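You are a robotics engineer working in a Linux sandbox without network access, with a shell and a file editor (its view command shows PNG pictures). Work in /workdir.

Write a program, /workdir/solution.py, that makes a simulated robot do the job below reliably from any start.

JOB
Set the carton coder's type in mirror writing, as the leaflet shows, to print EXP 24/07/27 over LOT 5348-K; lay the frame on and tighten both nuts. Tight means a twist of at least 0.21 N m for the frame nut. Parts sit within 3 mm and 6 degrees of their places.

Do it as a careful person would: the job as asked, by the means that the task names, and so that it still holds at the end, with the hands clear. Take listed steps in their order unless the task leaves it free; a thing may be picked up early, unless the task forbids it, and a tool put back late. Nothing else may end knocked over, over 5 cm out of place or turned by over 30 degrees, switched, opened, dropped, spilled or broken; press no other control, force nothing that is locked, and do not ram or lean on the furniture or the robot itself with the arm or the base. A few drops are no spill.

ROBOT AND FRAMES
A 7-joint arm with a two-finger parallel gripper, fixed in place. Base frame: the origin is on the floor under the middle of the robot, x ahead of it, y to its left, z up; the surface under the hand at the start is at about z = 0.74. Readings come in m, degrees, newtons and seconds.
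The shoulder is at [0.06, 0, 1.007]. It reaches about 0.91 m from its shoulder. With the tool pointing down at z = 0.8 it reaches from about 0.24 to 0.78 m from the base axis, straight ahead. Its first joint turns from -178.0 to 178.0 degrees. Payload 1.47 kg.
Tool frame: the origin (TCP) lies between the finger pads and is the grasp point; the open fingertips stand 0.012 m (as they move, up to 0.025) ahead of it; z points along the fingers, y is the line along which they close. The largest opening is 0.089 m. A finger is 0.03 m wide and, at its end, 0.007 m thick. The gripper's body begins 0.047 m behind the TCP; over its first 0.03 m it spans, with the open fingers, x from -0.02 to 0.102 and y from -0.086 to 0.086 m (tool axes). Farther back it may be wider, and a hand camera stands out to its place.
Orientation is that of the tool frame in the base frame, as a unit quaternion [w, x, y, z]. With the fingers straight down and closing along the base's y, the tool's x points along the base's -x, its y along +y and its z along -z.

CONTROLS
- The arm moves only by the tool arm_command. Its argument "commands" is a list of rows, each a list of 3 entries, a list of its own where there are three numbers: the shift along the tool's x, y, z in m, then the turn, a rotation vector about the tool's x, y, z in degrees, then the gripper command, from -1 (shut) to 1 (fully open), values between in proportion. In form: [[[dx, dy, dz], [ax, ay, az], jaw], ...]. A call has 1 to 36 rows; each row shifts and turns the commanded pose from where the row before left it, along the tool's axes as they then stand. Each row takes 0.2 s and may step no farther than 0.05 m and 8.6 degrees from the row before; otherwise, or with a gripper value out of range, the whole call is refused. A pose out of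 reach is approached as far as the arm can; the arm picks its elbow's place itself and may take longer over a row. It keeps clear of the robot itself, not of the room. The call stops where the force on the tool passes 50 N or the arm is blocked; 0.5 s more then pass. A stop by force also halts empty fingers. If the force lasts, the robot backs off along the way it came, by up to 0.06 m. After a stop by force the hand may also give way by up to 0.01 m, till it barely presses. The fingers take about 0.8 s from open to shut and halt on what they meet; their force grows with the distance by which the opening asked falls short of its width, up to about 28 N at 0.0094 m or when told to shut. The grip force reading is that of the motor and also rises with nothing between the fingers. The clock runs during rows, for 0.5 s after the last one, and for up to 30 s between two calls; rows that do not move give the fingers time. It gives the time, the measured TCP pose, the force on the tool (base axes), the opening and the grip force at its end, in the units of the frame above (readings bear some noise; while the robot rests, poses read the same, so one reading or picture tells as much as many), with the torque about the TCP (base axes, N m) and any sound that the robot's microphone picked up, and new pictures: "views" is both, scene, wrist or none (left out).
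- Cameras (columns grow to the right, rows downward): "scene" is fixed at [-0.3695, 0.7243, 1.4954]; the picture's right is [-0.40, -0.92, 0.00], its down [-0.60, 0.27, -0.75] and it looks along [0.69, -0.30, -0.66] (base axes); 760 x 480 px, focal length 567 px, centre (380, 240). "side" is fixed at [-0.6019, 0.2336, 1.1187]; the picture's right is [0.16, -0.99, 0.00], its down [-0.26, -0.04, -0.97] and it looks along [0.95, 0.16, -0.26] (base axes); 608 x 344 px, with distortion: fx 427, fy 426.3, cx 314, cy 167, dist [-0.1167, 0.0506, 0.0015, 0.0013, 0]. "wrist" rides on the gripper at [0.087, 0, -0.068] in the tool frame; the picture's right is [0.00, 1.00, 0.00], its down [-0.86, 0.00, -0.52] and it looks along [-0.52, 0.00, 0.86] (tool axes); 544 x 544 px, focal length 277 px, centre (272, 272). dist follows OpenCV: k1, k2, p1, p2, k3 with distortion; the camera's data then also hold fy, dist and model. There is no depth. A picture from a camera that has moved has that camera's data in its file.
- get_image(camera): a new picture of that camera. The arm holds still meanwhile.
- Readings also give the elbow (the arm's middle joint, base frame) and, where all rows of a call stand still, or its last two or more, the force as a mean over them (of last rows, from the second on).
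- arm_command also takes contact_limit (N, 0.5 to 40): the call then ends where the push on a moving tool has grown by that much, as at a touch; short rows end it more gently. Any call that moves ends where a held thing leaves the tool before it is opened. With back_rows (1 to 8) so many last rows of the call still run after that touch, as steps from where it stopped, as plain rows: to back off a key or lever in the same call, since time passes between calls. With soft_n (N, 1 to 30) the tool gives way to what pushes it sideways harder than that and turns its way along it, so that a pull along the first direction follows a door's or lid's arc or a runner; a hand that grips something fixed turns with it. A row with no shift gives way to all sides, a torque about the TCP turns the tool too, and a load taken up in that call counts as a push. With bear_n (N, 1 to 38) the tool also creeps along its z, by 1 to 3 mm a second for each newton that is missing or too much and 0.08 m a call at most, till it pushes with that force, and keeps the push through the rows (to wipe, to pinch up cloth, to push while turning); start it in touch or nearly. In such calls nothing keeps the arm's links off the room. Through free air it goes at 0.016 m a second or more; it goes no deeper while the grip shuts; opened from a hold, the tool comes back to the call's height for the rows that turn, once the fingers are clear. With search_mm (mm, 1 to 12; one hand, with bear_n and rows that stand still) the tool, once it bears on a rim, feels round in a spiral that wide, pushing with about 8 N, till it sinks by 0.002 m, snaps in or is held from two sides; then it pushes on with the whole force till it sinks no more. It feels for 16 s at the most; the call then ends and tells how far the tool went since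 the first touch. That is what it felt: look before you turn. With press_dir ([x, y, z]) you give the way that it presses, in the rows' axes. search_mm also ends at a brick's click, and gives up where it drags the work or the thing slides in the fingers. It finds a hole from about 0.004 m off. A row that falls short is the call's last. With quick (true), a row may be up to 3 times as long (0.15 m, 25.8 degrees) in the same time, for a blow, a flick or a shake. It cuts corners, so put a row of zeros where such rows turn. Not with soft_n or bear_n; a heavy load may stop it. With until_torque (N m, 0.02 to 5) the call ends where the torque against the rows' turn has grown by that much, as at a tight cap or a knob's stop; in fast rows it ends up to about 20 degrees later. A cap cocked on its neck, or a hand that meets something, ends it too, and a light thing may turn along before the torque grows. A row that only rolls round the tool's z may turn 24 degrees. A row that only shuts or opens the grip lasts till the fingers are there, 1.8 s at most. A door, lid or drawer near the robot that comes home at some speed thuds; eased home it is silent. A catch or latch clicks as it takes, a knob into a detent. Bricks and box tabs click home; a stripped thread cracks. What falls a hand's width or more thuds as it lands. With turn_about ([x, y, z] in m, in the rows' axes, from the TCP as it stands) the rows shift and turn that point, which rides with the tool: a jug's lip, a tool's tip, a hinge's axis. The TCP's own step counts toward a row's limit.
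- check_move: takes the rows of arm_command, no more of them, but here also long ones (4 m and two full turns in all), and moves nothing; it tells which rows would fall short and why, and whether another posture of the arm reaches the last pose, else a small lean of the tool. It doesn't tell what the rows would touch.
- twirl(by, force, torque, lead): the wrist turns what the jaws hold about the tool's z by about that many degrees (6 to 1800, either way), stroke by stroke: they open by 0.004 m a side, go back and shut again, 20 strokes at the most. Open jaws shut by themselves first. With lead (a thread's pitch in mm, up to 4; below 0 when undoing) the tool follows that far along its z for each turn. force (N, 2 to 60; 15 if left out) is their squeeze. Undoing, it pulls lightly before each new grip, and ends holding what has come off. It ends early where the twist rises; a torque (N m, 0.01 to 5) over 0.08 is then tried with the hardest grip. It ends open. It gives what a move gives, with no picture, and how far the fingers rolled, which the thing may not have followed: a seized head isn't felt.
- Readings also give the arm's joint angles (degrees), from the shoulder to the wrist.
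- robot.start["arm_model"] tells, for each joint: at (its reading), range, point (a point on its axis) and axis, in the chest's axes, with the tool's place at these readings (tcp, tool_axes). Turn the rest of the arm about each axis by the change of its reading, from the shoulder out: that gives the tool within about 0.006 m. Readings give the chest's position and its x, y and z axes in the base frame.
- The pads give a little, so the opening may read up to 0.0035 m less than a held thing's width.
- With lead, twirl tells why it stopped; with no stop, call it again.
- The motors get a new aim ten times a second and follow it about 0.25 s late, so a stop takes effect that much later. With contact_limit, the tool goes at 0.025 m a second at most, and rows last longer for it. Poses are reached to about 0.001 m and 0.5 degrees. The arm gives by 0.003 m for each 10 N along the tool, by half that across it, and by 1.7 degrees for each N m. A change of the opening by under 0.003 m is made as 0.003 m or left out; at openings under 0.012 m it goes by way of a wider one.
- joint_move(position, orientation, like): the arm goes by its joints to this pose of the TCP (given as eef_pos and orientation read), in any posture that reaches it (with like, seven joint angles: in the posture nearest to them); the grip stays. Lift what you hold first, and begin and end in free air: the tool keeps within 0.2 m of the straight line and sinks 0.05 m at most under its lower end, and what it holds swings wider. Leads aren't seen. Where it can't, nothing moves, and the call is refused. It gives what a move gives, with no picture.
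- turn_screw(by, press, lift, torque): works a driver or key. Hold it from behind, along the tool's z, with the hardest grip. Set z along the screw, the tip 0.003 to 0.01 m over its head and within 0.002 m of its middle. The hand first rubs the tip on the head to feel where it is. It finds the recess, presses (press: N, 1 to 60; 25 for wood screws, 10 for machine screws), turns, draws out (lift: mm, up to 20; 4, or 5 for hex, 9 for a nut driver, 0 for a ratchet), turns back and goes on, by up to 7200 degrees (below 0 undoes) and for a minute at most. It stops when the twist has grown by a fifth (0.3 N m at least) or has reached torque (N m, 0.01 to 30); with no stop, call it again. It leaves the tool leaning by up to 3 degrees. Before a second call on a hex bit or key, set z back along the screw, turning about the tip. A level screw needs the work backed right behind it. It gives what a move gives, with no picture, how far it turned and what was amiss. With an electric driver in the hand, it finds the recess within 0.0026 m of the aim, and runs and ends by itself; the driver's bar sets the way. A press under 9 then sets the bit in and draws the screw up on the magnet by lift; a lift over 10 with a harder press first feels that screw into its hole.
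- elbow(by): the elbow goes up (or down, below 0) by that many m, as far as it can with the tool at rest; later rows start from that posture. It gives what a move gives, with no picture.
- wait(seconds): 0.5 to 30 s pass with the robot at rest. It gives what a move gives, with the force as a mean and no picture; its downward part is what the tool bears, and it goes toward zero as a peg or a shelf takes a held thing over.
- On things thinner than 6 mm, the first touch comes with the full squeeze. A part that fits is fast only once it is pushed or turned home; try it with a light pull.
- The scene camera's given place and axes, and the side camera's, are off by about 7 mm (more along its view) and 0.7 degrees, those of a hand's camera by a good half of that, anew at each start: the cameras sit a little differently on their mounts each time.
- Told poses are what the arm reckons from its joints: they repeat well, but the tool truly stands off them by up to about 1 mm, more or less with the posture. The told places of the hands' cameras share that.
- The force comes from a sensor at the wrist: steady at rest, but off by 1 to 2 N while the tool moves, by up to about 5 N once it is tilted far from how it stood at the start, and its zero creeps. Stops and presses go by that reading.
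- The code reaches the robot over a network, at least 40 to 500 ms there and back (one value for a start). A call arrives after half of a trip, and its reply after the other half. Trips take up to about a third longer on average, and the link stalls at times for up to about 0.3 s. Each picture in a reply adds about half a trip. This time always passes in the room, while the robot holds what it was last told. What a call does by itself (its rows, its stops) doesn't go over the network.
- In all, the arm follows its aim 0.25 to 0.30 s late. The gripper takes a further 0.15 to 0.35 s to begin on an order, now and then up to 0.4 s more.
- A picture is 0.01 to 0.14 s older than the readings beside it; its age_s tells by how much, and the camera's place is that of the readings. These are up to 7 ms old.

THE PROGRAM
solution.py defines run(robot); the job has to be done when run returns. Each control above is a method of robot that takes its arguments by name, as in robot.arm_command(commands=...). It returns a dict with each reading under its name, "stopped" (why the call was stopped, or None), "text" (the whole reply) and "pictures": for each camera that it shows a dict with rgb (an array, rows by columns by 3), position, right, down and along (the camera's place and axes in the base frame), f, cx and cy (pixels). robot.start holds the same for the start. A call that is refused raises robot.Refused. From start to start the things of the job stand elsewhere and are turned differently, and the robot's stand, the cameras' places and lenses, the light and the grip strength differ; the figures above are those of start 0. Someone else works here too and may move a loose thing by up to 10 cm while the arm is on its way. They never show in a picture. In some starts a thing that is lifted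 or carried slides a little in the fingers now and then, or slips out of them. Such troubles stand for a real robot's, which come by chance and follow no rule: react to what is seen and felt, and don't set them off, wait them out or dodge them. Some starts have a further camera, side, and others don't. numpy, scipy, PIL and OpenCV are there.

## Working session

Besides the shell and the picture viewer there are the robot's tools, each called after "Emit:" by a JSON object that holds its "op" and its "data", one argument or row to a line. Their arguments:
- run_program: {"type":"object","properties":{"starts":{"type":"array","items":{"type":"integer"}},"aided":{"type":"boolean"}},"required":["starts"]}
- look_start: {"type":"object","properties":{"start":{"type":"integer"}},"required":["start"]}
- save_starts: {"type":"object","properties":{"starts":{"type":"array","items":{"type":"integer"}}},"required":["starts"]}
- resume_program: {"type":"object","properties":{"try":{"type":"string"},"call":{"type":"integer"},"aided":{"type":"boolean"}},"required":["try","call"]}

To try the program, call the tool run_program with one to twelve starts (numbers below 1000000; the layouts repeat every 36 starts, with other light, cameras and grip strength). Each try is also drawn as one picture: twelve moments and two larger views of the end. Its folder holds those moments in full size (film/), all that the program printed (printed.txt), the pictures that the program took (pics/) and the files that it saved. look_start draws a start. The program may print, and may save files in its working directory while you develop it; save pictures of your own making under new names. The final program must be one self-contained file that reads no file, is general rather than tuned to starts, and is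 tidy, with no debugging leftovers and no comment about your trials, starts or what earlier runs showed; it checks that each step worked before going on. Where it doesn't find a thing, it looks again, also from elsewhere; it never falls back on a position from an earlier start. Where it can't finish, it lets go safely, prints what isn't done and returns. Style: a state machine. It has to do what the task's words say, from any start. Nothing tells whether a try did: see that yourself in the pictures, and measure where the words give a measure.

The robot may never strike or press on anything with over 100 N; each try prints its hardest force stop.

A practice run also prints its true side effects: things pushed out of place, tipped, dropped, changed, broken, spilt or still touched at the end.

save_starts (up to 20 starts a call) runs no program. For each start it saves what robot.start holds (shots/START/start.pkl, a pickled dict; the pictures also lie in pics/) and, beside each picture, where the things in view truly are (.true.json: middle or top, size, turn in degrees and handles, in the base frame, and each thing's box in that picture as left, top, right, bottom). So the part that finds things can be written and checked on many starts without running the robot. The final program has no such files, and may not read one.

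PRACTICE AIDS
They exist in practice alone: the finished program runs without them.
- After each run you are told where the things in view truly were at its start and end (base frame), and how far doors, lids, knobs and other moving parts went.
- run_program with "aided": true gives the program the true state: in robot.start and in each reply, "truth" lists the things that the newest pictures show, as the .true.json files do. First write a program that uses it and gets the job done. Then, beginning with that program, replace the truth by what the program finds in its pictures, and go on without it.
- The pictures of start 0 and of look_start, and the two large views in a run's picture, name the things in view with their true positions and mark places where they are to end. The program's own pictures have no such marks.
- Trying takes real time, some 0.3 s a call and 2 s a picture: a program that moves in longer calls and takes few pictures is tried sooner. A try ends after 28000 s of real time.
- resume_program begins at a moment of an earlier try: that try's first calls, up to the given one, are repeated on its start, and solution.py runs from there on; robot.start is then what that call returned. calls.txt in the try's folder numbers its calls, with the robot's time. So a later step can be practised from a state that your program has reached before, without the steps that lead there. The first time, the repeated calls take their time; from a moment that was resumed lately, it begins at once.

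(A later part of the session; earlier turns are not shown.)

```bash
cd /workdir && cat src/3_holder.py src/4_blocks.py src/5_parts.py
```

```text
# --------------------------------------------------------------------------------------------
# The holder

def holder_blue(picture):
    blue = (picture.blue - picture.red > 0.12) & (picture.blue > -0.02) & (picture.bright < 1.0)
    return cv2.medianBlur(blue.astype(np.uint8), 5)


def spot_holder(picture, around, extent, step):
    """The dark blue holder's rough pose, but for a half turn, and how well it matches."""
    plane = pose_of((around[0], around[1], BENCH_Z + HOLDER_HEIGHT))
    pixels = picture.top_view(plane, (extent, extent), step)
    view = picture.sample((picture.mask(holder_blue) - 0.4) * picture.clear, pixels)

    def pattern(points):
        inside = in_rectangle(points, HOLDER_HALF, step)
        return contrast(inside, in_rectangle(points, np.add(HOLDER_HALF, 0.02), step) - inside)

    score, yaw = match_turned(view, step, pattern, 0.19, np.arange(0.0, 180.0, 800 * step))
    x, y, row, column = peaks(score, step, -np.inf, 0.05)[0]
    return plane @ level_pose(x, y, 0.0, yaw[row, column]), float(score[row, column])


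def divider(x, y):
    return Edges.line((x, y - 0.011, 0), (x, y + 0.011, 0), (1, 0, 0), CREST)


def holder_edges(pose, picture):
    """The edges of the holder's top that can be told apart from this side."""
    eye = apply(inverse(pose), picture.camera[:3, 3])
    hx, hy = HOLDER_HALF
    rim, inner = [], []
    for s in (-1, 1):
        rim += [Edges.line((-hx + 0.004, s * hy, 0), (hx - 0.004, s * hy, 0), (0, s, 0), BRIGHTER, 0.004),
                Edges.line((s * hx, -hy + 0.004, 0), (s * hx, hy - 0.004, 0), (s, 0, 0), BRIGHTER)]
        inner += [Edges.line((-0.092, s * 0.0157, 0), (0.092, s * 0.0157, 0), (0, s, 0), DARKER, 0.004),
                  Edges.line((-0.092, s * 0.0443, 0), (0.092, s * 0.0443, 0), (0, -s, 0), DARKER, 0.004)]
        inner += [Edges.line((e * 0.0945, s * 0.018, 0), (e * 0.0945, s * 0.042, 0), (-e, 0, 0), DARKER)
                  for e in (-1, 1)]
    rim = Edges.join(rim)
    facing = ((eye - rim.points) * rim.outward).sum(axis=1) / eye[2]
    rim.kind[facing > 0] = DARKER
    crests = Edges.join([divider(i * POCKET_PITCH, y) for y, first in ((ROW_Y, -4), (-ROW_Y, -3))
                         for i in range(first, 4)])
    return Edges.join([rim.select((facing < 0) | (facing > 0.2)), Edges.join(inner),
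                       crests.select(abs(crests.points[:, 0] - eye[0]) < 0.4 * eye[2])])


def holder_outline(pose, picture):
    """The holder's silhouette: its top's edge, or its foot's on the sides that face the camera."""
    eye = apply(inverse(pose), picture.camera[:3, 3])
    hx, hy = HOLDER_HALF
    sides = []
    for s in (-1, 1):
        z = -0.016 if s * eye[1] > hy else 0.0
        sides.append(Edges.line((-hx + 0.03, s * hy, z), (hx - 0.03, s * hy, z), (0, s, 0), DARKER, 0.006))
        z = -0.016 if s * eye[0] > hx else 0.0
        sides.append(Edges.line((s * hx, -hy + 0.02, z), (s * hx, hy - 0.02, z), (s, 0, 0), DARKER, 0.002))
    return Edges.join(sides)


def right_way_round(pose, pictures):
    """The holder's pose with y towards the row that has only one wide pocket."""
    def ribbed(candidate):
        plane = candidate @ pose_of((-4 * POCKET_PITCH, ROW_Y, -0.002))
        total = 0.0
        for picture in pictures:
            pixels = picture.top_view(plane, (0.005, 0.009), 0.0005)
            if picture.sample(picture.clear, pixels).min() > 0.99:
                total += abs(np.diff(picture.sample(picture.grey, pixels).mean(axis=0), 2)).sum()
        return total
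    return max((pose, pose @ level_pose(0, 0, 0, 180)), key=ribbed)


# --------------------------------------------------------------------------------------------
# The type blocks

# The outlines of the mirrored glyphs, as seen on a block's face, in tenths of a millimetre.
GLYPHS = {
    "0": "-4,-40 3,-40 11,-33 18,-8 16,23 3,41 -10,36 -18,11 -16,-23 | -1,-62 -17,-57 -32,-41 "
         "-39,-19 -40,13 -36,32 -27,49 -12,60 5,62 18,57 33,39 39,20 40,-15 28,-48 16,-58",
    "2": "-39,-61 -38,-44 -10,-42 -4,-37 -29,7 -31,32 -27,44 -16,56 -2,62 17,62 31,56 38,48 37,28 "
         "18,40 4,41 -6,33 -9,15 1,-7 39,-60 32,-63",
    "3": "3,-64 -16,-58 -30,-42 -33,-19 -25,7 -31,32 -29,42 -19,56 -3,63 15,64 30,57 31,40 4,41 "
         "-5,36 -7,23 -1,16 13,11 14,-4 -7,-16 -10,-30 3,-41 32,-34 35,-49 26,-60",
    "4": "-13,-62 -30,-59 -31,-28 -43,-19 -43,-5 -31,6 -31,57 -25,65 -12,58 43,-12 40,-22 -3,-23 "
         "-8,-29 -8,-57",
    "5": "28,-59 10,-63 -6,-61 -20,-55 -33,-39 -36,-19 -30,0 -19,11 2,18 6,24 3,41 -30,46 -31,56 "
         "-26,63 27,61 28,0 -4,-7 -11,-16 -12,-27 -5,-37 4,-41 36,-34 37,-52",
    "6": "-9,-38 7,-38 14,-30 14,-19 5,-13 -8,-15 -15,-27 | 7,-64 -8,-64 -22,-58 -32,-48 -38,-33 "
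         "-38,-19 -31,-3 -21,7 2,17 -22,45 -12,62 7,50 26,28 36,7 40,-14 37,-37 30,-50",
    "7": "30,-55 21,-59 12,-57 -38,58 -37,65 38,66 42,63 40,45 3,44 -2,40 32,-44",
    "8": "-5,15 4,16 12,26 11,33 4,40 -6,40 -13,33 -12,21 | -3,-40 8,-38 15,-29 12,-17 3,-11 "
         "-7,-12 -16,-22 -15,-32 | -2,-63 -22,-57 -38,-40 -41,-23 -31,4 -38,17 -39,30 -34,46 "
         "-26,55 -9,63 3,64 23,57 36,40 38,22 30,0 39,-14 41,-28 38,-40 29,-52 16,-60",
    "A": "0,-7 11,-1 10,9 4,16 -2,16 -8,7 -7,-2 | -45,-63 -51,-57 -5,62 5,63 22,25 51,-60 47,-63 "
         "35,-60 26,-36 18,-28 -14,-27 -22,-33 -33,-60",
    "K": "-46,-63 -44,-55 10,2 -35,60 -31,63 -11,61 20,28 28,24 33,61 40,64 53,62 56,44 54,-63 "
         "35,-61 32,-24 27,-18 -20,-62",
    "/": "40,-63 28,-61 -40,53 -40,65 -31,65 -24,59 43,-57",
    "-": "-25,-8 -23,11 20,12 25,8 25,-8 21,-11",
    "EXP": "-116,12 -104,9 -95,13 -93,31 -97,40 -110,41 -122,34 -125,24 | -55,-62 -11,-1 -16,13 "
           "-50,53 -50,62 -26,61 3,25 11,26 41,62 67,61 27,9 25,-2 71,-57 81,-44 123,-42 128,-29 "
           "128,-18 123,-11 85,-10 80,-6 83,10 123,12 127,16 126,39 120,43 81,43 76,60 97,64 145,63 "
           "151,59 151,-56 148,-62 48,-64 9,-21 -2,-28 -31,-63 | -72,-63 -91,-61 -93,-18 -99,-11 "
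           "-128,-7 -146,9 -147,39 -130,58 -110,63 -74,63 -69,58 -69,-60",
    "LOT": "10,-42 25,-40 38,-33 48,-19 52,9 45,27 32,39 18,44 6,43 -10,35 -22,18 -25,4 -23,-13 "
           "-16,-27 -3,-38 | 88,-60 83,-51 86,-43 120,-41 130,-34 132,59 145,62 150,57 150,-55 "
           "144,-60 | -107,-60 -112,-52 -113,37 -121,43 -146,44 -148,57 -144,61 -60,60 -57,56 -60,44 "
           "-85,43 -93,36 -93,-53 -96,-59 | 24,-61 -1,-59 -17,-52 -31,-40 -43,-14 -43,15 -34,39 "
           "-15,56 6,63 35,59 53,48 71,14 70,-18 61,-38 41,-56",
}
SYMMETRIC = ("0", "/", "-", "blank")


def block_boxes(width):
    """The body and the foot of a block, each as its lowest and its highest corner."""
    return np.array([[(-width / 2, -BLOCK_DEPTH / 2, -BLOCK_HEIGHT), (width / 2, BLOCK_DEPTH / 2, 0.0)],
                     [(-width / 2, -FOOT_DEPTH / 2, -BLOCK_HEIGHT),
                      (width / 2, FOOT_DEPTH / 2, FOOT_HEIGHT - BLOCK_HEIGHT)]])


def block_solids(width):
    return [box_corners(low, high) for low, high in block_boxes(width)]


def hidden(points, eye, boxes):
    """For each point, whether one of the boxes lies between it and the eye."""
    ray = eye - points
    ray = np.where(abs(ray) < 1e-9, 1e-9, ray)
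    result = np.zeros(len(points), bool)
    for low, high in boxes:
        a, b = (low - points) / ray, (high - points) / ray
        result |= np.maximum(np.minimum(a, b).max(axis=1), 0.0) < np.maximum(a, b).min(axis=1)
    return result


@cache
def block_wire(width):
    """All the edges of a block, with the normals of the two faces that meet at each."""
    body, foot, step = BLOCK_DEPTH / 2, FOOT_DEPTH / 2, FOOT_HEIGHT - BLOCK_HEIGHT
    side = [(body, 0.0), (body, step), (foot, step), (foot, -BLOCK_HEIGHT)]
    corners = np.array([(0.0, y, z) for y, z in side] + [(0.0, -y, z) for y, z in side[::-1]])
    x = np.array([1.0, 0.0, 0.0])
    runs = np.roll(corners, -1, axis=0) - corners
    normals = np.cross(x, runs / np.linalg.norm(runs, axis=1, keepdims=True))
    lines, others = [], []
    for i, corner in enumerate(corners):
        for end in (-x, x):
            start = corner + end * width / 2
            lines.append(Edges.line(start, start + runs[i], normals[i], spacing=0.0017))
            others.append(end)
        if abs(corner[1]) > body or corner[2] == 0.0:
            lines.append(Edges.line(corner - x * width / 2, corner + x * width / 2, normals[i], spacing=0.0017))
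            others.append(normals[i - 1])
    return Edges.join(lines), np.concatenate([[n] * len(e.points) for n, e in zip(others, lines)])


def block_edges(width, pose, picture, outline=False):
    """The block's edges that show from this camera, or only those of its silhouette."""
    edges, other = block_wire(width)
    eye = apply(inverse(pose), picture.camera[:3, 3])
    first, second = (((eye - edges.points) * n).sum(axis=1) > 0 for n in (edges.outward, other))
    keep = first != second if outline else first | second
    outward = np.where((first & ~second)[:, None], other, edges.outward)
    keep &= ~hidden(edges.points + 2e-4 * (edges.outward + other), eye, block_boxes(width))
    if outline:
        keep &= ~hidden(eye + 3 * (edges.points + 1e-3 * outward - eye), eye, block_boxes(width))
    return Edges(edges.points, edges.along, outward, np.full(len(keep), DARKER if outline else COLOUR)).select(keep)


def face_edges(pose, picture):
    """The rim of the blank's face."""
    edges = block_edges(WIDE, pose, picture)
    return edges.select(edges.points[:, 2] > -1e-6)


def cream(picture):
    """Where the picture has the blocks' colour, the glyphs filled in."""
    yellow = (picture.red - picture.blue > 0.11) & (picture.bright > 0.28)
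    white = (picture.red > -0.08) & (picture.blue - picture.red < 0.07) & (picture.bright > 0.7)
    mask = cv2.medianBlur((yellow | white).astype(np.uint8), 3)
    closed = cv2.morphologyEx(mask, cv2.MORPH_CLOSE, np.ones((3, 3)))
    _, gaps, stats, _ = cv2.connectedComponentsWithStats(1 - closed, connectivity=4)
    return np.maximum(closed, (stats[:, cv2.CC_STAT_AREA] < 1500)[gaps])


@cache
def glyph_pattern(label, blur):
    """The inner part of a block's face at 0.5 mm, blurred by that many tenths of a millimetre."""
    columns, rows = round(block_width(label) / 2 / 0.0005) - 2, 16
    middle = np.array([5 * columns + 2, 5 * rows + 2])
    image = np.ones(2 * middle[::-1] + 1, np.float32)
    cv2.fillPoly(image, [np.array([pair.split(",") for pair in outline.split()], np.int32) + middle
                         for outline in GLYPHS[label].split("|")], 0.0)
    return cv2.GaussianBlur(image, (0, 0), blur)[2::5, 2::5].copy()


def face_pixels(picture, pose, width):
    return picture.top_view(pose @ pose_of(UP * GLYPH_HEIGHT), (width / 2, BLOCK_DEPTH / 2), 0.0005)


def glyph_match(picture, pose, label):
    """How well the face of a block at this pose matches a glyph, within a millimetre."""
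    face = picture.sample(picture.grey, face_pixels(picture, pose, block_width(label)))
    blur = int(np.clip(np.linalg.norm(picture.camera[:3, 3] - pose[:3, 3]) / picture.focal[0] * 8e3, 3, 9))
    return float(cv2.matchTemplate(face, glyph_pattern(label, blur), cv2.TM_CCOEFF_NORMED).max())


def read_face(picture, pose, width, upright):
    """The block's label, its pose with the glyph upright, and how sure the reading is.

    Where both ways round match alike, the one nearer to the yaw 'upright' is taken.
    """
    pixels = face_pixels(picture, pose, width)
    if picture.sample(picture.clear, pixels[3:-3, 3:-3]).min() < 0.99:
        return None, pose, 0.0
    ways = sorted((pose, pose @ level_pose(0, 0, 0, 180)), key=lambda way: abs(wrap(yaw_of(way) - upright)))
    dark, light = np.percentile(picture.sample(picture.grey, pixels[4:-4, 4:-4]), (2, 80))
    if dark > 0.72 * light:
        tinge = np.median(picture.sample(picture.red - picture.blue, pixels))
        return ("blank", ways[0], 0.85) if width == WIDE and tinge < 0.3 and light > 0.5 else (None, pose, 0.0)
    options = []
    for label in (label for label in GLYPHS if block_width(label) == width):
        first, second = (glyph_match(picture, way, label) for way in ways)
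        turned = label not in SYMMETRIC and second > first + 0.04
        options.append((label, ways[int(turned)], max(first, second)))
    return max(options, key=lambda option: option[2])


def fit_block(picture, pose, width, upright, slack=0.010, spins=(-10, 0, 10), least_match=0.0):
    """The standing block of that width near this pose, or None."""
    poses = [pose @ level_pose(0, 0, 0, spin) for spin in spins]
    matched, match = best_of(match_shapes(picture, picture.mask(cream), block_solids(width), poses, slack))
    if match < least_match:
        return None
    starts = [matched] + [pose] * (match < 0.35 or apart(matched, pose) > 0.0035)
    fit = max((fit_edges([picture], partial(block_edges, width), start, (2, 2, 0, 0, 0, 6), (3.0, 2.0, 1.5))
               for start in starts), key=lambda fit: fit.share)
    label, pose, sure = read_face(picture, fit.pose, width, upright)
    if label is None or sure < 0.72 or fit.share < (0.6 if label == "blank" else 0.45):
        return None
    return Part(label, pose, picture.favours(pose) * min(sure, fit.share + 0.2))


def find_blocks(picture, floor, upright):
    """All standing blocks in a picture; floor(picture, point) gives the height to stand on."""
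    found = []
    for point in picture.blobs(picture.mask(cream), BENCH_Z + 0.02, 0.008, 0.032):
        z = floor(picture, point) + BLOCK_HEIGHT
        place = along_ray(picture.camera[:3, 3], point, z - BLOCK_HEIGHT / 2)
        poses = [level_pose(place[0], place[1], z, yaw) for yaw in range(0, 180, 12)]
        options = [(*best_of(match_shapes(picture, picture.mask(cream), block_solids(width), poses, 0.012)), width)
                   for width in (NARROW, WIDE)]
        for pose, _, width in sorted(options, key=lambda option: -option[1]):
            block = fit_block(picture, pose, width, upright, 0.003, (-8, -4, 0, 4, 8), 0.35)
            if block:
                found.append(block)
                break
    return found


# --------------------------------------------------------------------------------------------
# The nuts and the frame

def nut_edges(pose, picture):
    """The rim of the nut's top, its foot where that shows, and the rim of its bore."""
    eye = apply(inverse(pose), picture.camera[:3, 3])
    rim = Edges.circle(np.zeros(3), NUT_RADIUS, COLOUR, 48)
    rim.kind[rim.outward @ eye > NUT_RADIUS + 0.2 * eye[2]] = DARKER
    rim = rim.select(abs(rim.outward @ eye - NUT_RADIUS - 0.1 * eye[2]) > 0.1 * eye[2])
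    return Edges.join([rim, Edges.circle(np.zeros(3), NUT_BORE, BRIGHTER, 16)])


def nut_wire(pose, picture):
    """All the edges that show of a nut that lies in any way."""
    eye = apply(inverse(pose), picture.camera[:3, 3])
    lines = []
    for z, size, facing in ((0.0, NUT_RADIUS, 1), (-HEAD_HEIGHT, NUT_RADIUS, -1), (-NUT_HEIGHT, COLLAR_RADIUS, -1),
                            (0.0, NUT_BORE, 1), (-NUT_HEIGHT, NUT_BORE, -1)):
        ring = Edges.circle(UP * z, size, COLOUR, round(size / 0.0003))
        lines.append(ring.select((facing * (eye[2] - z) > 0) | (ring.outward @ eye > size) & (size > NUT_BORE)))
    if np.hypot(*eye[:2]) > 0.3 * abs(eye[2]):
        for side, (top, bottom, size) in product((1, -1), ((0.0, HEAD_HEIGHT, NUT_RADIUS),
                                                           (HEAD_HEIGHT, NUT_HEIGHT, COLLAR_RADIUS))):
            outward = direction(np.degrees(np.arctan2(eye[1], eye[0]) + side * np.arccos(size / np.hypot(*eye[:2]))))
            lines.append(Edges.line(size * outward - UP * top, size * outward - UP * bottom, outward, spacing=0.0017))
    edges = Edges.join(lines)
    share = (-HEAD_HEIGHT - edges.points[:, 2:]) / (eye[2] - edges.points[:, 2:])
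    crossing = edges.points + share * (eye - edges.points)
    return edges.select((edges.points[:, 2] > -HEAD_HEIGHT - 1e-6) | (share[:, 0] < 0)
                        | (np.linalg.norm(crossing[:, :2], axis=1) > NUT_RADIUS))


def collar_down(picture, pose):
    """Whether the nut with its bore's rim at this pose stands the right way up."""
    flipped = pose @ pose_of(-UP * NUT_HEIGHT, turn((0.0, 180.0, 0.0)))
    right, wrong = (fit_edges([picture], nut_wire, way, (3, 3, 0, 0, 0, 0), (4.0, 2.0)) for way in (pose, flipped))
    log("collar", right.share, wrong.share)
    return right.share > wrong.share + 0.1


def bores(picture, plane, extent):
    """The points of the plane where a black spot lies in the middle of an even, dark grey disc."""
    step = 0.001
    pixels = picture.top_view(plane, (extent, extent), step)
    size = np.linalg.norm(grid((0.011, 0.011), step), axis=-1)
    spot, disc = (np.float32(area / area.sum()) for area in (size < 0.0023, abs(size - 0.0083) < 0.0028))
    view = picture.sample(picture.grey, pixels)
    mean = cv2.filter2D(view, -1, disc) + 1e-3
    spread = np.sqrt(abs(cv2.filter2D(view ** 2, -1, disc) - mean ** 2))
    tinge = cv2.filter2D(picture.sample(abs(picture.red) + abs(picture.blue) + 1 - picture.clear, pixels), -1, disc)
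    score = 1 - (cv2.filter2D(view, -1, spot) + 2 * spread) / mean
    score[(mean < 0.12) | (mean > 0.85) | (tinge > 0.25)] = 0.0
    return [apply(plane, (x, y, 0.0)) for x, y, _, _ in peaks(score, step, 0.25, 0.008)]


def find_nuts(picture, floor, around=None):
    """The nuts that lie flat in a picture, or only those close around a point."""
    eye = picture.camera[:3, 3]
    plane = pose_of((eye[0], eye[1], BENCH_Z + NUT_HEIGHT) if around is None else around)
    found = []
    for point in bores(picture, plane, min(1.1 * (eye[2] - BENCH_Z), 0.3) if around is None else 0.03):
        z = floor(picture, point) + NUT_HEIGHT
        fit = fit_edges([picture], nut_edges, pose_of(along_ray(eye, point, z)), (3, 3, 0, 0, 0, 0), (3.0, 2.0))
        if fit.share > 0.6 and fit.count > 24 and collar_down(picture, fit.pose):
            found.append(Part("nut", fit.pose, picture.favours(fit.pose) * fit.share))
    return found


def steel(picture):
    return (picture.red > -0.09) & (abs(picture.red - picture.blue) < 0.14) & (picture.bright > 0.55)


def frame_edges(pose, picture):
    """The edges of the frame's top: its rim, its windows and its holes."""
    lines = []
    for (hx, hy), y, sense in ((HOLDER_HALF, 0.0, 1), (WINDOW_HALF, ROW_Y, -1), (WINDOW_HALF, -ROW_Y, -1)):
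        for s in (-1, 1):
            lines += [Edges.line((-hx + 0.003, y + s * hy, 0), (hx - 0.003, y + s * hy, 0), (0, s * sense, 0), spacing=0.005),
                      Edges.line((s * hx, y - hy + 0.002, 0), (s * hx, y + hy - 0.002, 0), (s * sense, 0, 0), spacing=0.002)]
    for s in (-1, 1):
        hole = Edges.circle(np.array([s * STUD_X, 0.0, 0.0]), FRAME_HOLE, count=8)
        hole.outward *= -1
        lines.append(hole)
    edges = Edges.join(lines)
    handle = [((-HANDLE_HALF[0], -HANDLE_HALF[1], 0.0), (*HANDLE_HALF, HANDLE_HEIGHT))]
    return edges.select(~hidden(edges.points, apply(inverse(pose), picture.camera[:3, 3]), handle))


def frame_outline(pose, picture):
    edges = frame_edges(pose, picture)
    edges.kind[:] = DARKER
    return edges


def fit_frame(picture, pose):
    """The frame near this pose, tilted like it, or None."""
    rough = fit_edges([picture.painted(steel)], frame_outline, pose, (8, 8, 0, 0, 0, 4), (10.0, 5.0, 3.0))
    fit = max((fit_edges([picture], frame_edges, start, (3, 3, 0.5, 0, 0, 2), (3.0, 2.0, 1.5))
               for start in (rough.pose, pose)), key=lambda fit: fit.share)
    if fit.share < (0.7 if pose[2, 3] < BENCH_Z + HOLDER_HEIGHT else 0.5) or fit.count < 120:
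        return None
    return Part("frame", fit.pose, picture.favours(fit.pose) * fit.share * min(fit.count / 300, 1.0))


def spot_frame(picture, height, upright):
    """The level pose at this height, its yaw near to 'upright', that looks most like the frame, and how much."""
    step, eye = 0.004, picture.camera[:3, 3]
    plane = pose_of((eye[0], eye[1], height))
    view = picture.sample((picture.mask(steel) - 0.5) * picture.clear, picture.top_view(plane, (0.4, 0.4), step))

    def pattern(points):
        plate = in_rectangle(points, HOLDER_HALF, step)
        windows = sum(in_rectangle(points, WINDOW_HALF, step, (0.0, y)) for y in (ROW_Y, -ROW_Y))
        return contrast(plate - windows, in_rectangle(points, np.add(HOLDER_HALF, 0.01), step) - plate + windows)

    score, yaw = match_turned(view, step, pattern, 0.18, upright + np.arange(-90.0, 90.0, 3.0))
    x, y, row, column = peaks(score, step, -np.inf, 0.05)[0]
    return plane @ level_pose(x, y, 0.0, yaw[row, column]), float(score[row, column])


def find_frame(picture, upright):
    """The frame, if it lies on the bench in this picture."""
    pose, score = spot_frame(picture, BENCH_Z + FRAME_THICKNESS, upright)
    return fit_frame(picture, pose) if score > 0.45 else None


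# --------------------------------------------------------------------------------------------
# A part in the hand or in its seat

def held_edges(label, pose, picture):
    """The edges of a block or nut that show in the gap between the fingers."""
    if label == "nut":
        eye = apply(inverse(pose), picture.camera[:3, 3])
        foot = Edges.circle(-UP * HEAD_HEIGHT, NUT_RADIUS, COLOUR, 72)
        rim = Edges.circle(np.zeros(3), NUT_RADIUS, COLOUR, 72)
        edges = Edges.join([foot.select(foot.outward @ eye > NUT_RADIUS), rim.select(rim.outward @ eye < 0)])
    else:
        edges = block_edges(block_width(label), pose, picture)
    return edges.select(abs(apply(inverse(picture.tool) @ pose, edges.points)[:, 1]) < picture.opening / 2 - 0.002)


def fit_held(picture, label, pose):
    """The pose of the part in hand, which may have slid down from the one given."""
    if label == "frame":
        starts = [pose @ pose_of(-UP * drop, turn((tilt, 0, 0))) for drop in (0.0, 0.003) for tilt in (0, -5, 5)]
        fits = [fit_edges([picture], frame_edges, start, (0.5, 1.5, 3, 5, 0.5, 0.5), (5.0, 3.0, 1.5)) for start in starts]
    else:
        view = copy(picture)
        view.clear = np.ones_like(picture.clear)
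        fits = [fit_edges([view], partial(held_edges, label), shifted(pose, -UP * drop), (0.15, 0.15, 1.5, 0, 0, 0), (2.0, 1.5))
                for drop in np.arange(0.0, 0.009, 0.0015)]
    if label in GLYPHS:
        for fit in fits:
            fit.share = (fit.share + 2 * glyph_match(picture, fit.pose, label)) / 3
    return max(fits, key=lambda fit: fit.share - 20 * np.linalg.norm(fit.pose[:3, 3] - pose[:3, 3]))


def sits_in(picture, label, seat):
    """Whether a picture shows the part sitting in this seat."""
    if label in GLYPHS:
        log("sits", glyph_match(picture, seat, label), label)
        return picture.shows(seat[:3, 3])[0] and glyph_match(picture, seat, label) > 0.72
    model = {"nut": nut_edges, "frame": frame_edges}.get(label, face_edges)
    fit = fit_edges([picture], model, seat, (1, 1, 0, 0, 0, 0.3), (3.0, 2.0, 1.5))
    log("sits", fit.share, label, apart(fit.pose, seat))
    if label == "blank" and read_face(picture, seat, WIDE, 0.0)[0] != label:
        return False
    if label == "frame" and picture.sample(picture.mask(holder_blue), picture.top_view(seat, HOLDER_HALF, 0.004)).mean() > 0.15:
        return False
    return fit.share > 0.45 and apart(fit.pose, seat) < 0.002
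```

```bash
cd /workdir && cat src/5_tumbled.py src/6_arm.py
```

```text
# --------------------------------------------------------------------------------------------
# Parts that have fallen

@cache
def part_solids(label):
    """The convex sets of points that make up a part, in its own frame."""
    if label == "nut":
        return [np.vstack([Edges.circle(-UP * z, size, count=24).points for z in (0.0, height)])
                for size, height in ((NUT_RADIUS, HEAD_HEIGHT), (COLLAR_RADIUS, NUT_HEIGHT))]
    return [box_corners(low, high) for low, high in part_boxes(label)]


def middle_of(label):
    return part_solids(label)[0].mean(axis=0)


def underside(part):
    """The height of a part's lowest point."""
    return apply(part.pose, np.vstack(part_solids(part.label)))[:, 2].min()


@cache
def attitudes(label):
    """Poses, some 15 degrees apart, for all the ways in which a part can lie with its middle at the origin."""
    poses = []
    for tilt in range(0, 181, 15):
        count = max(round(24 * np.sin(np.radians(tilt))), 1)
        for yaw, spin in product(np.arange(count) * 360 / count, [0] if label == "nut" else range(0, 180, 15)):
            axes = turn((0.0, 0.0, yaw)) @ turn((0.0, tilt, 0.0)) @ turn((0.0, 0.0, spin))
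            poses.append(pose_of(-axes @ middle_of(label), axes))
    return poses


def dark_grey(picture):
    return cv2.medianBlur(np.uint8((picture.bright < 0.55) & ~green(picture) & (picture.blue - picture.red < 0.12)), 3)


def creamy(picture):
    """The blocks' colour, with half a vote for white, which may be steel as well."""
    return picture.mask(cream) * np.interp(picture.red - picture.blue, (0.06, 0.12), (0.45, 1.0))


def fallen_mask(picture, label):
    return picture.mask({"nut": dark_grey, "frame": steel}.get(label, creamy))


def spot_fallen(picture, label, floor):
    """The points where the picture may show such a part fallen over, the likeliest first."""
    mask, spots = fallen_mask(picture, label), []
    for point in picture.blobs(mask, BENCH_Z + 0.02, 0.008, 0.032):
        point = along_ray(picture.camera[:3, 3], point, floor(picture, point) + 0.01)
        poses = [shifted(pose, point) for pose in attitudes(label)[::1 if label == "nut" else 7]]
        pose, score = best_of(match_shapes(picture, mask, part_solids(label), poses, 0.012))
        log("spot", pose, score)
        if score > 0.45:
            spots.append((apply(pose, middle_of(label)), score))
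    return [point for point, _ in sorted(spots, key=lambda spot: -spot[1])]


def meeting_point(eyes, points):
    """The point nearest to all the rays from these eyes through these points."""
    rays = [(point - eye) / np.linalg.norm(point - eye) for eye, point in zip(eyes, points)]
    across = [np.eye(3) - np.outer(ray, ray) for ray in rays]
    return np.linalg.solve(sum(across), sum(matrix @ eye for matrix, eye in zip(across, eyes)))


def fit_fallen(pictures, label, pose, freedom, reaches=(6.0, 3.0, 2.0, 1.5)):
    model = nut_wire if label == "nut" else partial(block_edges, block_width(label))
    return fit_edges(pictures, model, pose, (*freedom[:5], freedom[5] * (label != "nut")), reaches)


def is_plausible(pictures, part):
    """Whether a part would lie over the bench and not in it, and the pictures have its colour there."""
    points = apply(part.pose, part_points(part.label))
    colours = np.concatenate([p.sample(fallen_mask(p, part.label), p.project(points)[None])[0, p.shows(points)]
                              for p in pictures])
    return underside(part) > BENCH_Z - 0.004 and colours.sum() > 0.5 * len(colours)


def find_fallen(pictures, label, point, least_share):
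    """The part near the point, in whatever pose several views agree on, or None."""
    middle, eyes = middle_of(label), [picture.camera[:3, 3] for picture in pictures]
    poses = [shifted(pose, point) for pose in attitudes(label)]
    views = [match_shapes(picture, fallen_mask(picture, label), part_solids(label), poses, 0.014) for picture in pictures]
    starts = []
    for matches in sorted(zip(*views), key=lambda matches: -sum(score for _, score in matches))[:30]:
        centre = meeting_point(eyes, [apply(pose, middle) for pose, _ in matches])
        starts.append(shifted(matches[0][0], centre - apply(matches[0][0], middle)))
    rough = [fit_fallen(pictures, label, pose, (3, 3, 3, 8, 8, 8), (5.0, 2.5)) for pose in starts]
    fits = [fit_fallen(pictures, label, fit.pose, (3, 3, 3, 8, 8, 8), (3.0, 2.0, 1.5))
            for fit in sorted(rough, key=lambda fit: -fit.share)[:4]]
    fit = max(fits, key=lambda fit: fit.share)
    log("fallen", fit.pose, fit.share, fit.count, int(np.argmax([f.share for f in rough])))
    part = Part(label, fit.pose, 0.0)
    return part if fit.share > least_share and fit.count > 60 and is_plausible(pictures, part) else None


def find_fallen_frame(pictures, seat):
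    """The frame, in or near its seat or in whatever other pose several views agree on, or None."""
    painted = [picture.painted(steel) for picture in pictures]
    spots = [best_of(spot_frame(picture, BENCH_Z + height, yaw_of(seat)) for picture in pictures)[0]
             for height in (0.015, 0.03, 0.05)]
    rough = [fit_edges(painted, frame_outline, spot @ pose_of(axes=turn((tilt, 0, 0))), (8, 8, 8, 10, 3, 4),
                       (14.0, 7.0, 3.0)) for spot, tilt in product(spots, (-30, -15, 0, 15, 30))]
    starts = [fit.pose for fit in sorted(rough, key=lambda fit: -fit.share)[:4]]
    starts += [shifted(seat, UP * height) for height in np.arange(0.0, 0.026, 0.005)]
    fit = max((fit_edges(pictures, frame_edges, start, (3, 3, 3, 4, 2, 2), (4.0, 2.5, 1.5)) for start in starts),
              key=lambda fit: fit.share)
    log("fallenframe", fit.pose, fit.share, fit.count)
    part = Part("frame", fit.pose, 0.0)
    return part if fit.share > 0.5 and fit.count > 200 and is_plausible(pictures, part) else None


def resting(label, tilt, anchor):
    """The pose of a part that is tilted by this rotation vector and touches the floor, its anchor over the origin."""
    pose = pose_of(axes=turn(tilt))
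    x, y, _ = apply(pose, anchor)
    return shifted(pose, (-x, -y, -underside(Part(label, pose, 0.0))))


# --------------------------------------------------------------------------------------------
# The arm

def jaw_for(opening):
    return float(np.clip(2 * opening / FULL_OPENING - 1, -1.0, 1.0))


class Arm:
    """Moves the tool through poses, and keeps the last reading and the pose last commanded."""

    MAX_ROWS = 36

    def __init__(self, robot):
        self.robot, self.start = robot, robot.start
        self.mount = Mount(robot.start)
        self.jaw = 1.0
        self.tint = None
        self.slipped_at = None      # where a held part left the fingers
        self.note(robot.start, resting=True)

    def note(self, reading, resting=False):
        self.reading = reading
        self.pose = tool_pose(reading)
        if "left the tool" in (reading.get("stopped") or ""):
            self.slipped_at = self.pose
        if resting:
            self.aim = self.pose.copy()

    @property
    def opening(self):
        return self.reading["width"]

    @property
    def holding(self):
        return self.jaw == -1.0 and self.opening > 0.006 and self.slipped_at is None

    @staticmethod
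    def way(start, goal, winding, pace, stride):
        """Poses from start to goal, turning the way that the last joint has room for."""
        (first, first_tilt), (last, last_tilt) = split_axes(start), split_axes(goal)
        swing = wrap(last - first)
        expected = winding + wrap(azimuth(goal[:3, 3]) - azimuth(start[:3, 3])) - swing
        if abs(swing) > 20 and abs(expected) > 180:
            swing += 360 * np.sign(expected)
            expected = wrap(expected)
        shift = goal[:3, 3] - start[:3, 3]
        angle = np.hypot(swing, np.linalg.norm(last_tilt - first_tilt))
        count = int(np.ceil(max(np.linalg.norm(shift) / pace, angle / stride, 1.0)))
        keep_off = min(radius(start[:3, 3]), radius(goal[:3, 3]), 0.3)
        poses = []
        for t in np.arange(1, count + 1) / count:
            place = start[:3, 3] + t * shift
            place += direction(azimuth(place)) * max(keep_off - radius(place), 0.0)
            poses.append(pose_of(place, turn(first_tilt + t * (last_tilt - first_tilt)) @ tool_axes(first + t * swing)))
        return poses, expected

    def path(self, goals, pace, stride=7.0, rest=0):
        """The poses that lead through the goals in steps of that length and angle, and the rows for them."""
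        poses, winding = [self.aim], self.reading["joint angles"][6]
        for goal in goals:
            leg, winding = self.way(poses[-1], goal, winding, pace, stride)
            poses += leg
        poses += [poses[-1]] * rest
        steps = [inverse(a) @ b for a, b in zip(poses, poses[1:])]
        return poses, [[step[:3, 3].tolist(), turn_vector(step).tolist(), self.jaw] for step in steps]

    def can_visit(self, *tools):
        """Whether the arm can go down to each of these poses in turn."""
        goals = [shifted(self.aim, UP * max(TRAVEL_Z - self.aim[2, 3], 0.0))]
        for tool in tools:
            over = shifted(tool, UP * max(TRAVEL_Z - tool[2, 3], 0.0))
            goals += [over, tool, over]
        try:
            return "fall short" not in self.robot.check_move(commands=self.path(goals, 0.15, 28.0)[1])["text"]
        except self.robot.Refused:
            return False

    def move(self, *goals, pace=0.036, opening=None, touch=None, rest=0, views=None):
        """Goes through the poses; with touch (N) it stops at a touch. True if it wasn't stopped."""
        if opening is not None:
            self.jaw = jaw_for(opening)
        poses, rows = self.path(goals, pace, rest=rest)
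        for first in range(0, len(rows), self.MAX_ROWS):
            last = min(first + self.MAX_ROWS, len(rows))
            options = {"contact_limit": touch} if touch else {}
            if views and last == len(rows):
                options["views"] = views
            self.note(self.robot.arm_command(commands=rows[first:last], **options))
            short = "out of reach" in self.reading["text"]
            if self.reading["stopped"] or short:
                light = touch and not short
                self.aim = self.nearest_on(poses[first:last + 1]) if light else self.pose.copy()
                return False
            self.aim = poses[last]
        return True

    def nearest_on(self, poses):
        """The pose on the way through these poses that lies nearest to the tool."""
        options = []
        for a, b in zip(poses, poses[1:]):
            leg = b[:3, 3] - a[:3, 3]
            part = np.clip((self.pose[:3, 3] - a[:3, 3]) @ leg / max(leg @ leg, 1e-12), 0.0, 1.0)
            options.append(shifted(a, part * leg) @ pose_of(axes=turn(part * turn_vector(inverse(a) @ b))))
        return min(options, key=lambda pose: np.linalg.norm(pose[:3, 3] - self.pose[:3, 3]))

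    def look(self, *goals, **options):
        """Goes through the poses, comes to rest and takes a picture."""
        self.move(*goals, rest=2, views="wrist", **options)
        if "wrist" not in self.reading["pictures"]:
            self.move(rest=2, views="wrist")
        miss = inverse(self.aim) @ self.pose
        if abs(miss[:3, 3]).max() > 0.0009 or abs(turn_vector(miss)).max() > 0.45:
            self.aim = self.aim @ pose_of(0.7 * miss[:3, 3], turn(0.7 * turn_vector(miss)))
        picture = WristPicture(self.reading, self.mount, self.tint)
        self.tint = picture.tint
        return picture

    def route(self, goal):
        """The poses that lead to the goal over everything on the bench."""
        height = max(TRAVEL_Z, goal[2, 3])
        rise = [shifted(self.aim, UP * (height - self.aim[2, 3]))] if self.aim[2, 3] < height - 0.005 else []
        over = [shifted(goal, UP * (height - goal[2, 3]))] if goal[2, 3] < height - 0.005 else []
        return rise + over + [goal]

    def raise_by(self, rise, **options):
        return self.move(shifted(self.aim, UP * rise), **options)

    def settle(self, goal, point=(0.0, 0.0, 0.0)):
        """Corrects by the readings where a point of the tool is; the arm follows its aim only to a millimetre."""
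        for tolerance in (0.0004, 0.0005, 0.0006, 0.0007):
            miss = apply(goal, point) - apply(self.pose, point)
            if np.linalg.norm(miss[:2]) < tolerance:
                break
            self.move(shifted(self.aim, 0.8 * miss * (1.0, 1.0, 0.0)), rest=1)

    def set_opening(self, opening):
        """Opens or shuts the fingers and waits for them."""
        self.move(opening=opening, rest=1)
        self.slipped_at = None

    def feel_in(self, force):
        """Presses down and feels round in a spiral until the part in hand sinks into its place."""
        self.note(self.robot.arm_command(commands=[[[0.0] * 3, [0.0] * 3, self.jaw]] * 5, bear_n=force, search_mm=3,
                                         press_dir=(-UP @ self.pose[:3, :3]).tolist()), resting=True)

    def screw(self):
        """Screws on what the fingers are round. Gives the angle rolled, and whether the full twist was reached."""
        self.note(self.robot.twirl(by=1800, force=15, torque=TIGHTENING_TWIST, lead=THREAD_PITCH), resting=True)
        self.jaw = jaw_for(self.opening)
        return self.reading["fingers rolled"], "torque asked for" in (self.reading["stopped"] or "")

    def jump(self, goal, like=None):
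        """Goes by the joints to a pose in free air, in the posture given or else in an upright one. False if it can't."""
        bearing = azimuth(goal[:3, 3])
        x, y, z, w = Rotation.from_matrix(goal[:3, :3]).as_quat()
        like = like or [bearing, 10.0, 0.0, 100.0, 0.0, 70.0, wrap(bearing - split_axes(goal)[0])]
        try:
            self.note(self.robot.joint_move(position=goal[:3, 3].tolist(), like=[float(angle) for angle in like],
                                            orientation=[float(v) for v in (w, x, y, z)]), resting=True)
        except self.robot.Refused:
            log("NOTE refused", like)
            return False
        self.aim = self.aim if self.reading["stopped"] else goal.copy()
        return not self.reading["stopped"]

    def pose_at(self, angles):
        """The tool's pose at these joint angles."""
        model, pose = self.start["arm_model"], np.eye(4)
        for angle, at, point, axis in zip(angles, model["at"], model["point"], model["axis"]):
            hinge = pose_of(np.add(point, self.start["chest position"]))
            pose = pose @ hinge @ pose_of(axes=turn(np.multiply(axis, angle - at))) @ inverse(hinge)
        return pose @ tool_pose(self.start)

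    def unwind(self, bearing, allowed):
        """If the arm's links have rolled by more than is allowed, draws it in upright, facing this way. True if so."""
        _, _, upper_roll, _, lower_roll, bend, _ = self.reading["joint angles"]
        if self.holding or max(abs(upper_roll), abs(lower_roll)) < allowed and bend > 0:
            return False
        log("NOTE unwind", self.reading["joint angles"])
        self.move(*self.route(pose_of(SHOULDER + 0.38 * direction(bearing), self.aim[:3, :3])))
        base, _, upper_roll, _, lower_roll, _, spin = self.reading["joint angles"]
        upright = [bearing, -20, 0, 125, 0, 75, 0]
        if not self.jump(self.pose_at(upright), upright):
            wrist_straight = [base, -20 * np.cos(np.radians(upper_roll)), upper_roll, 125, lower_roll, 0, spin]
            for angles in (wrist_straight, upright[:5] + [0, 0], upright):
                self.jump(self.pose_at(angles), angles)
        log("NOTE unwound", self.reading["joint angles"])
        return True
```

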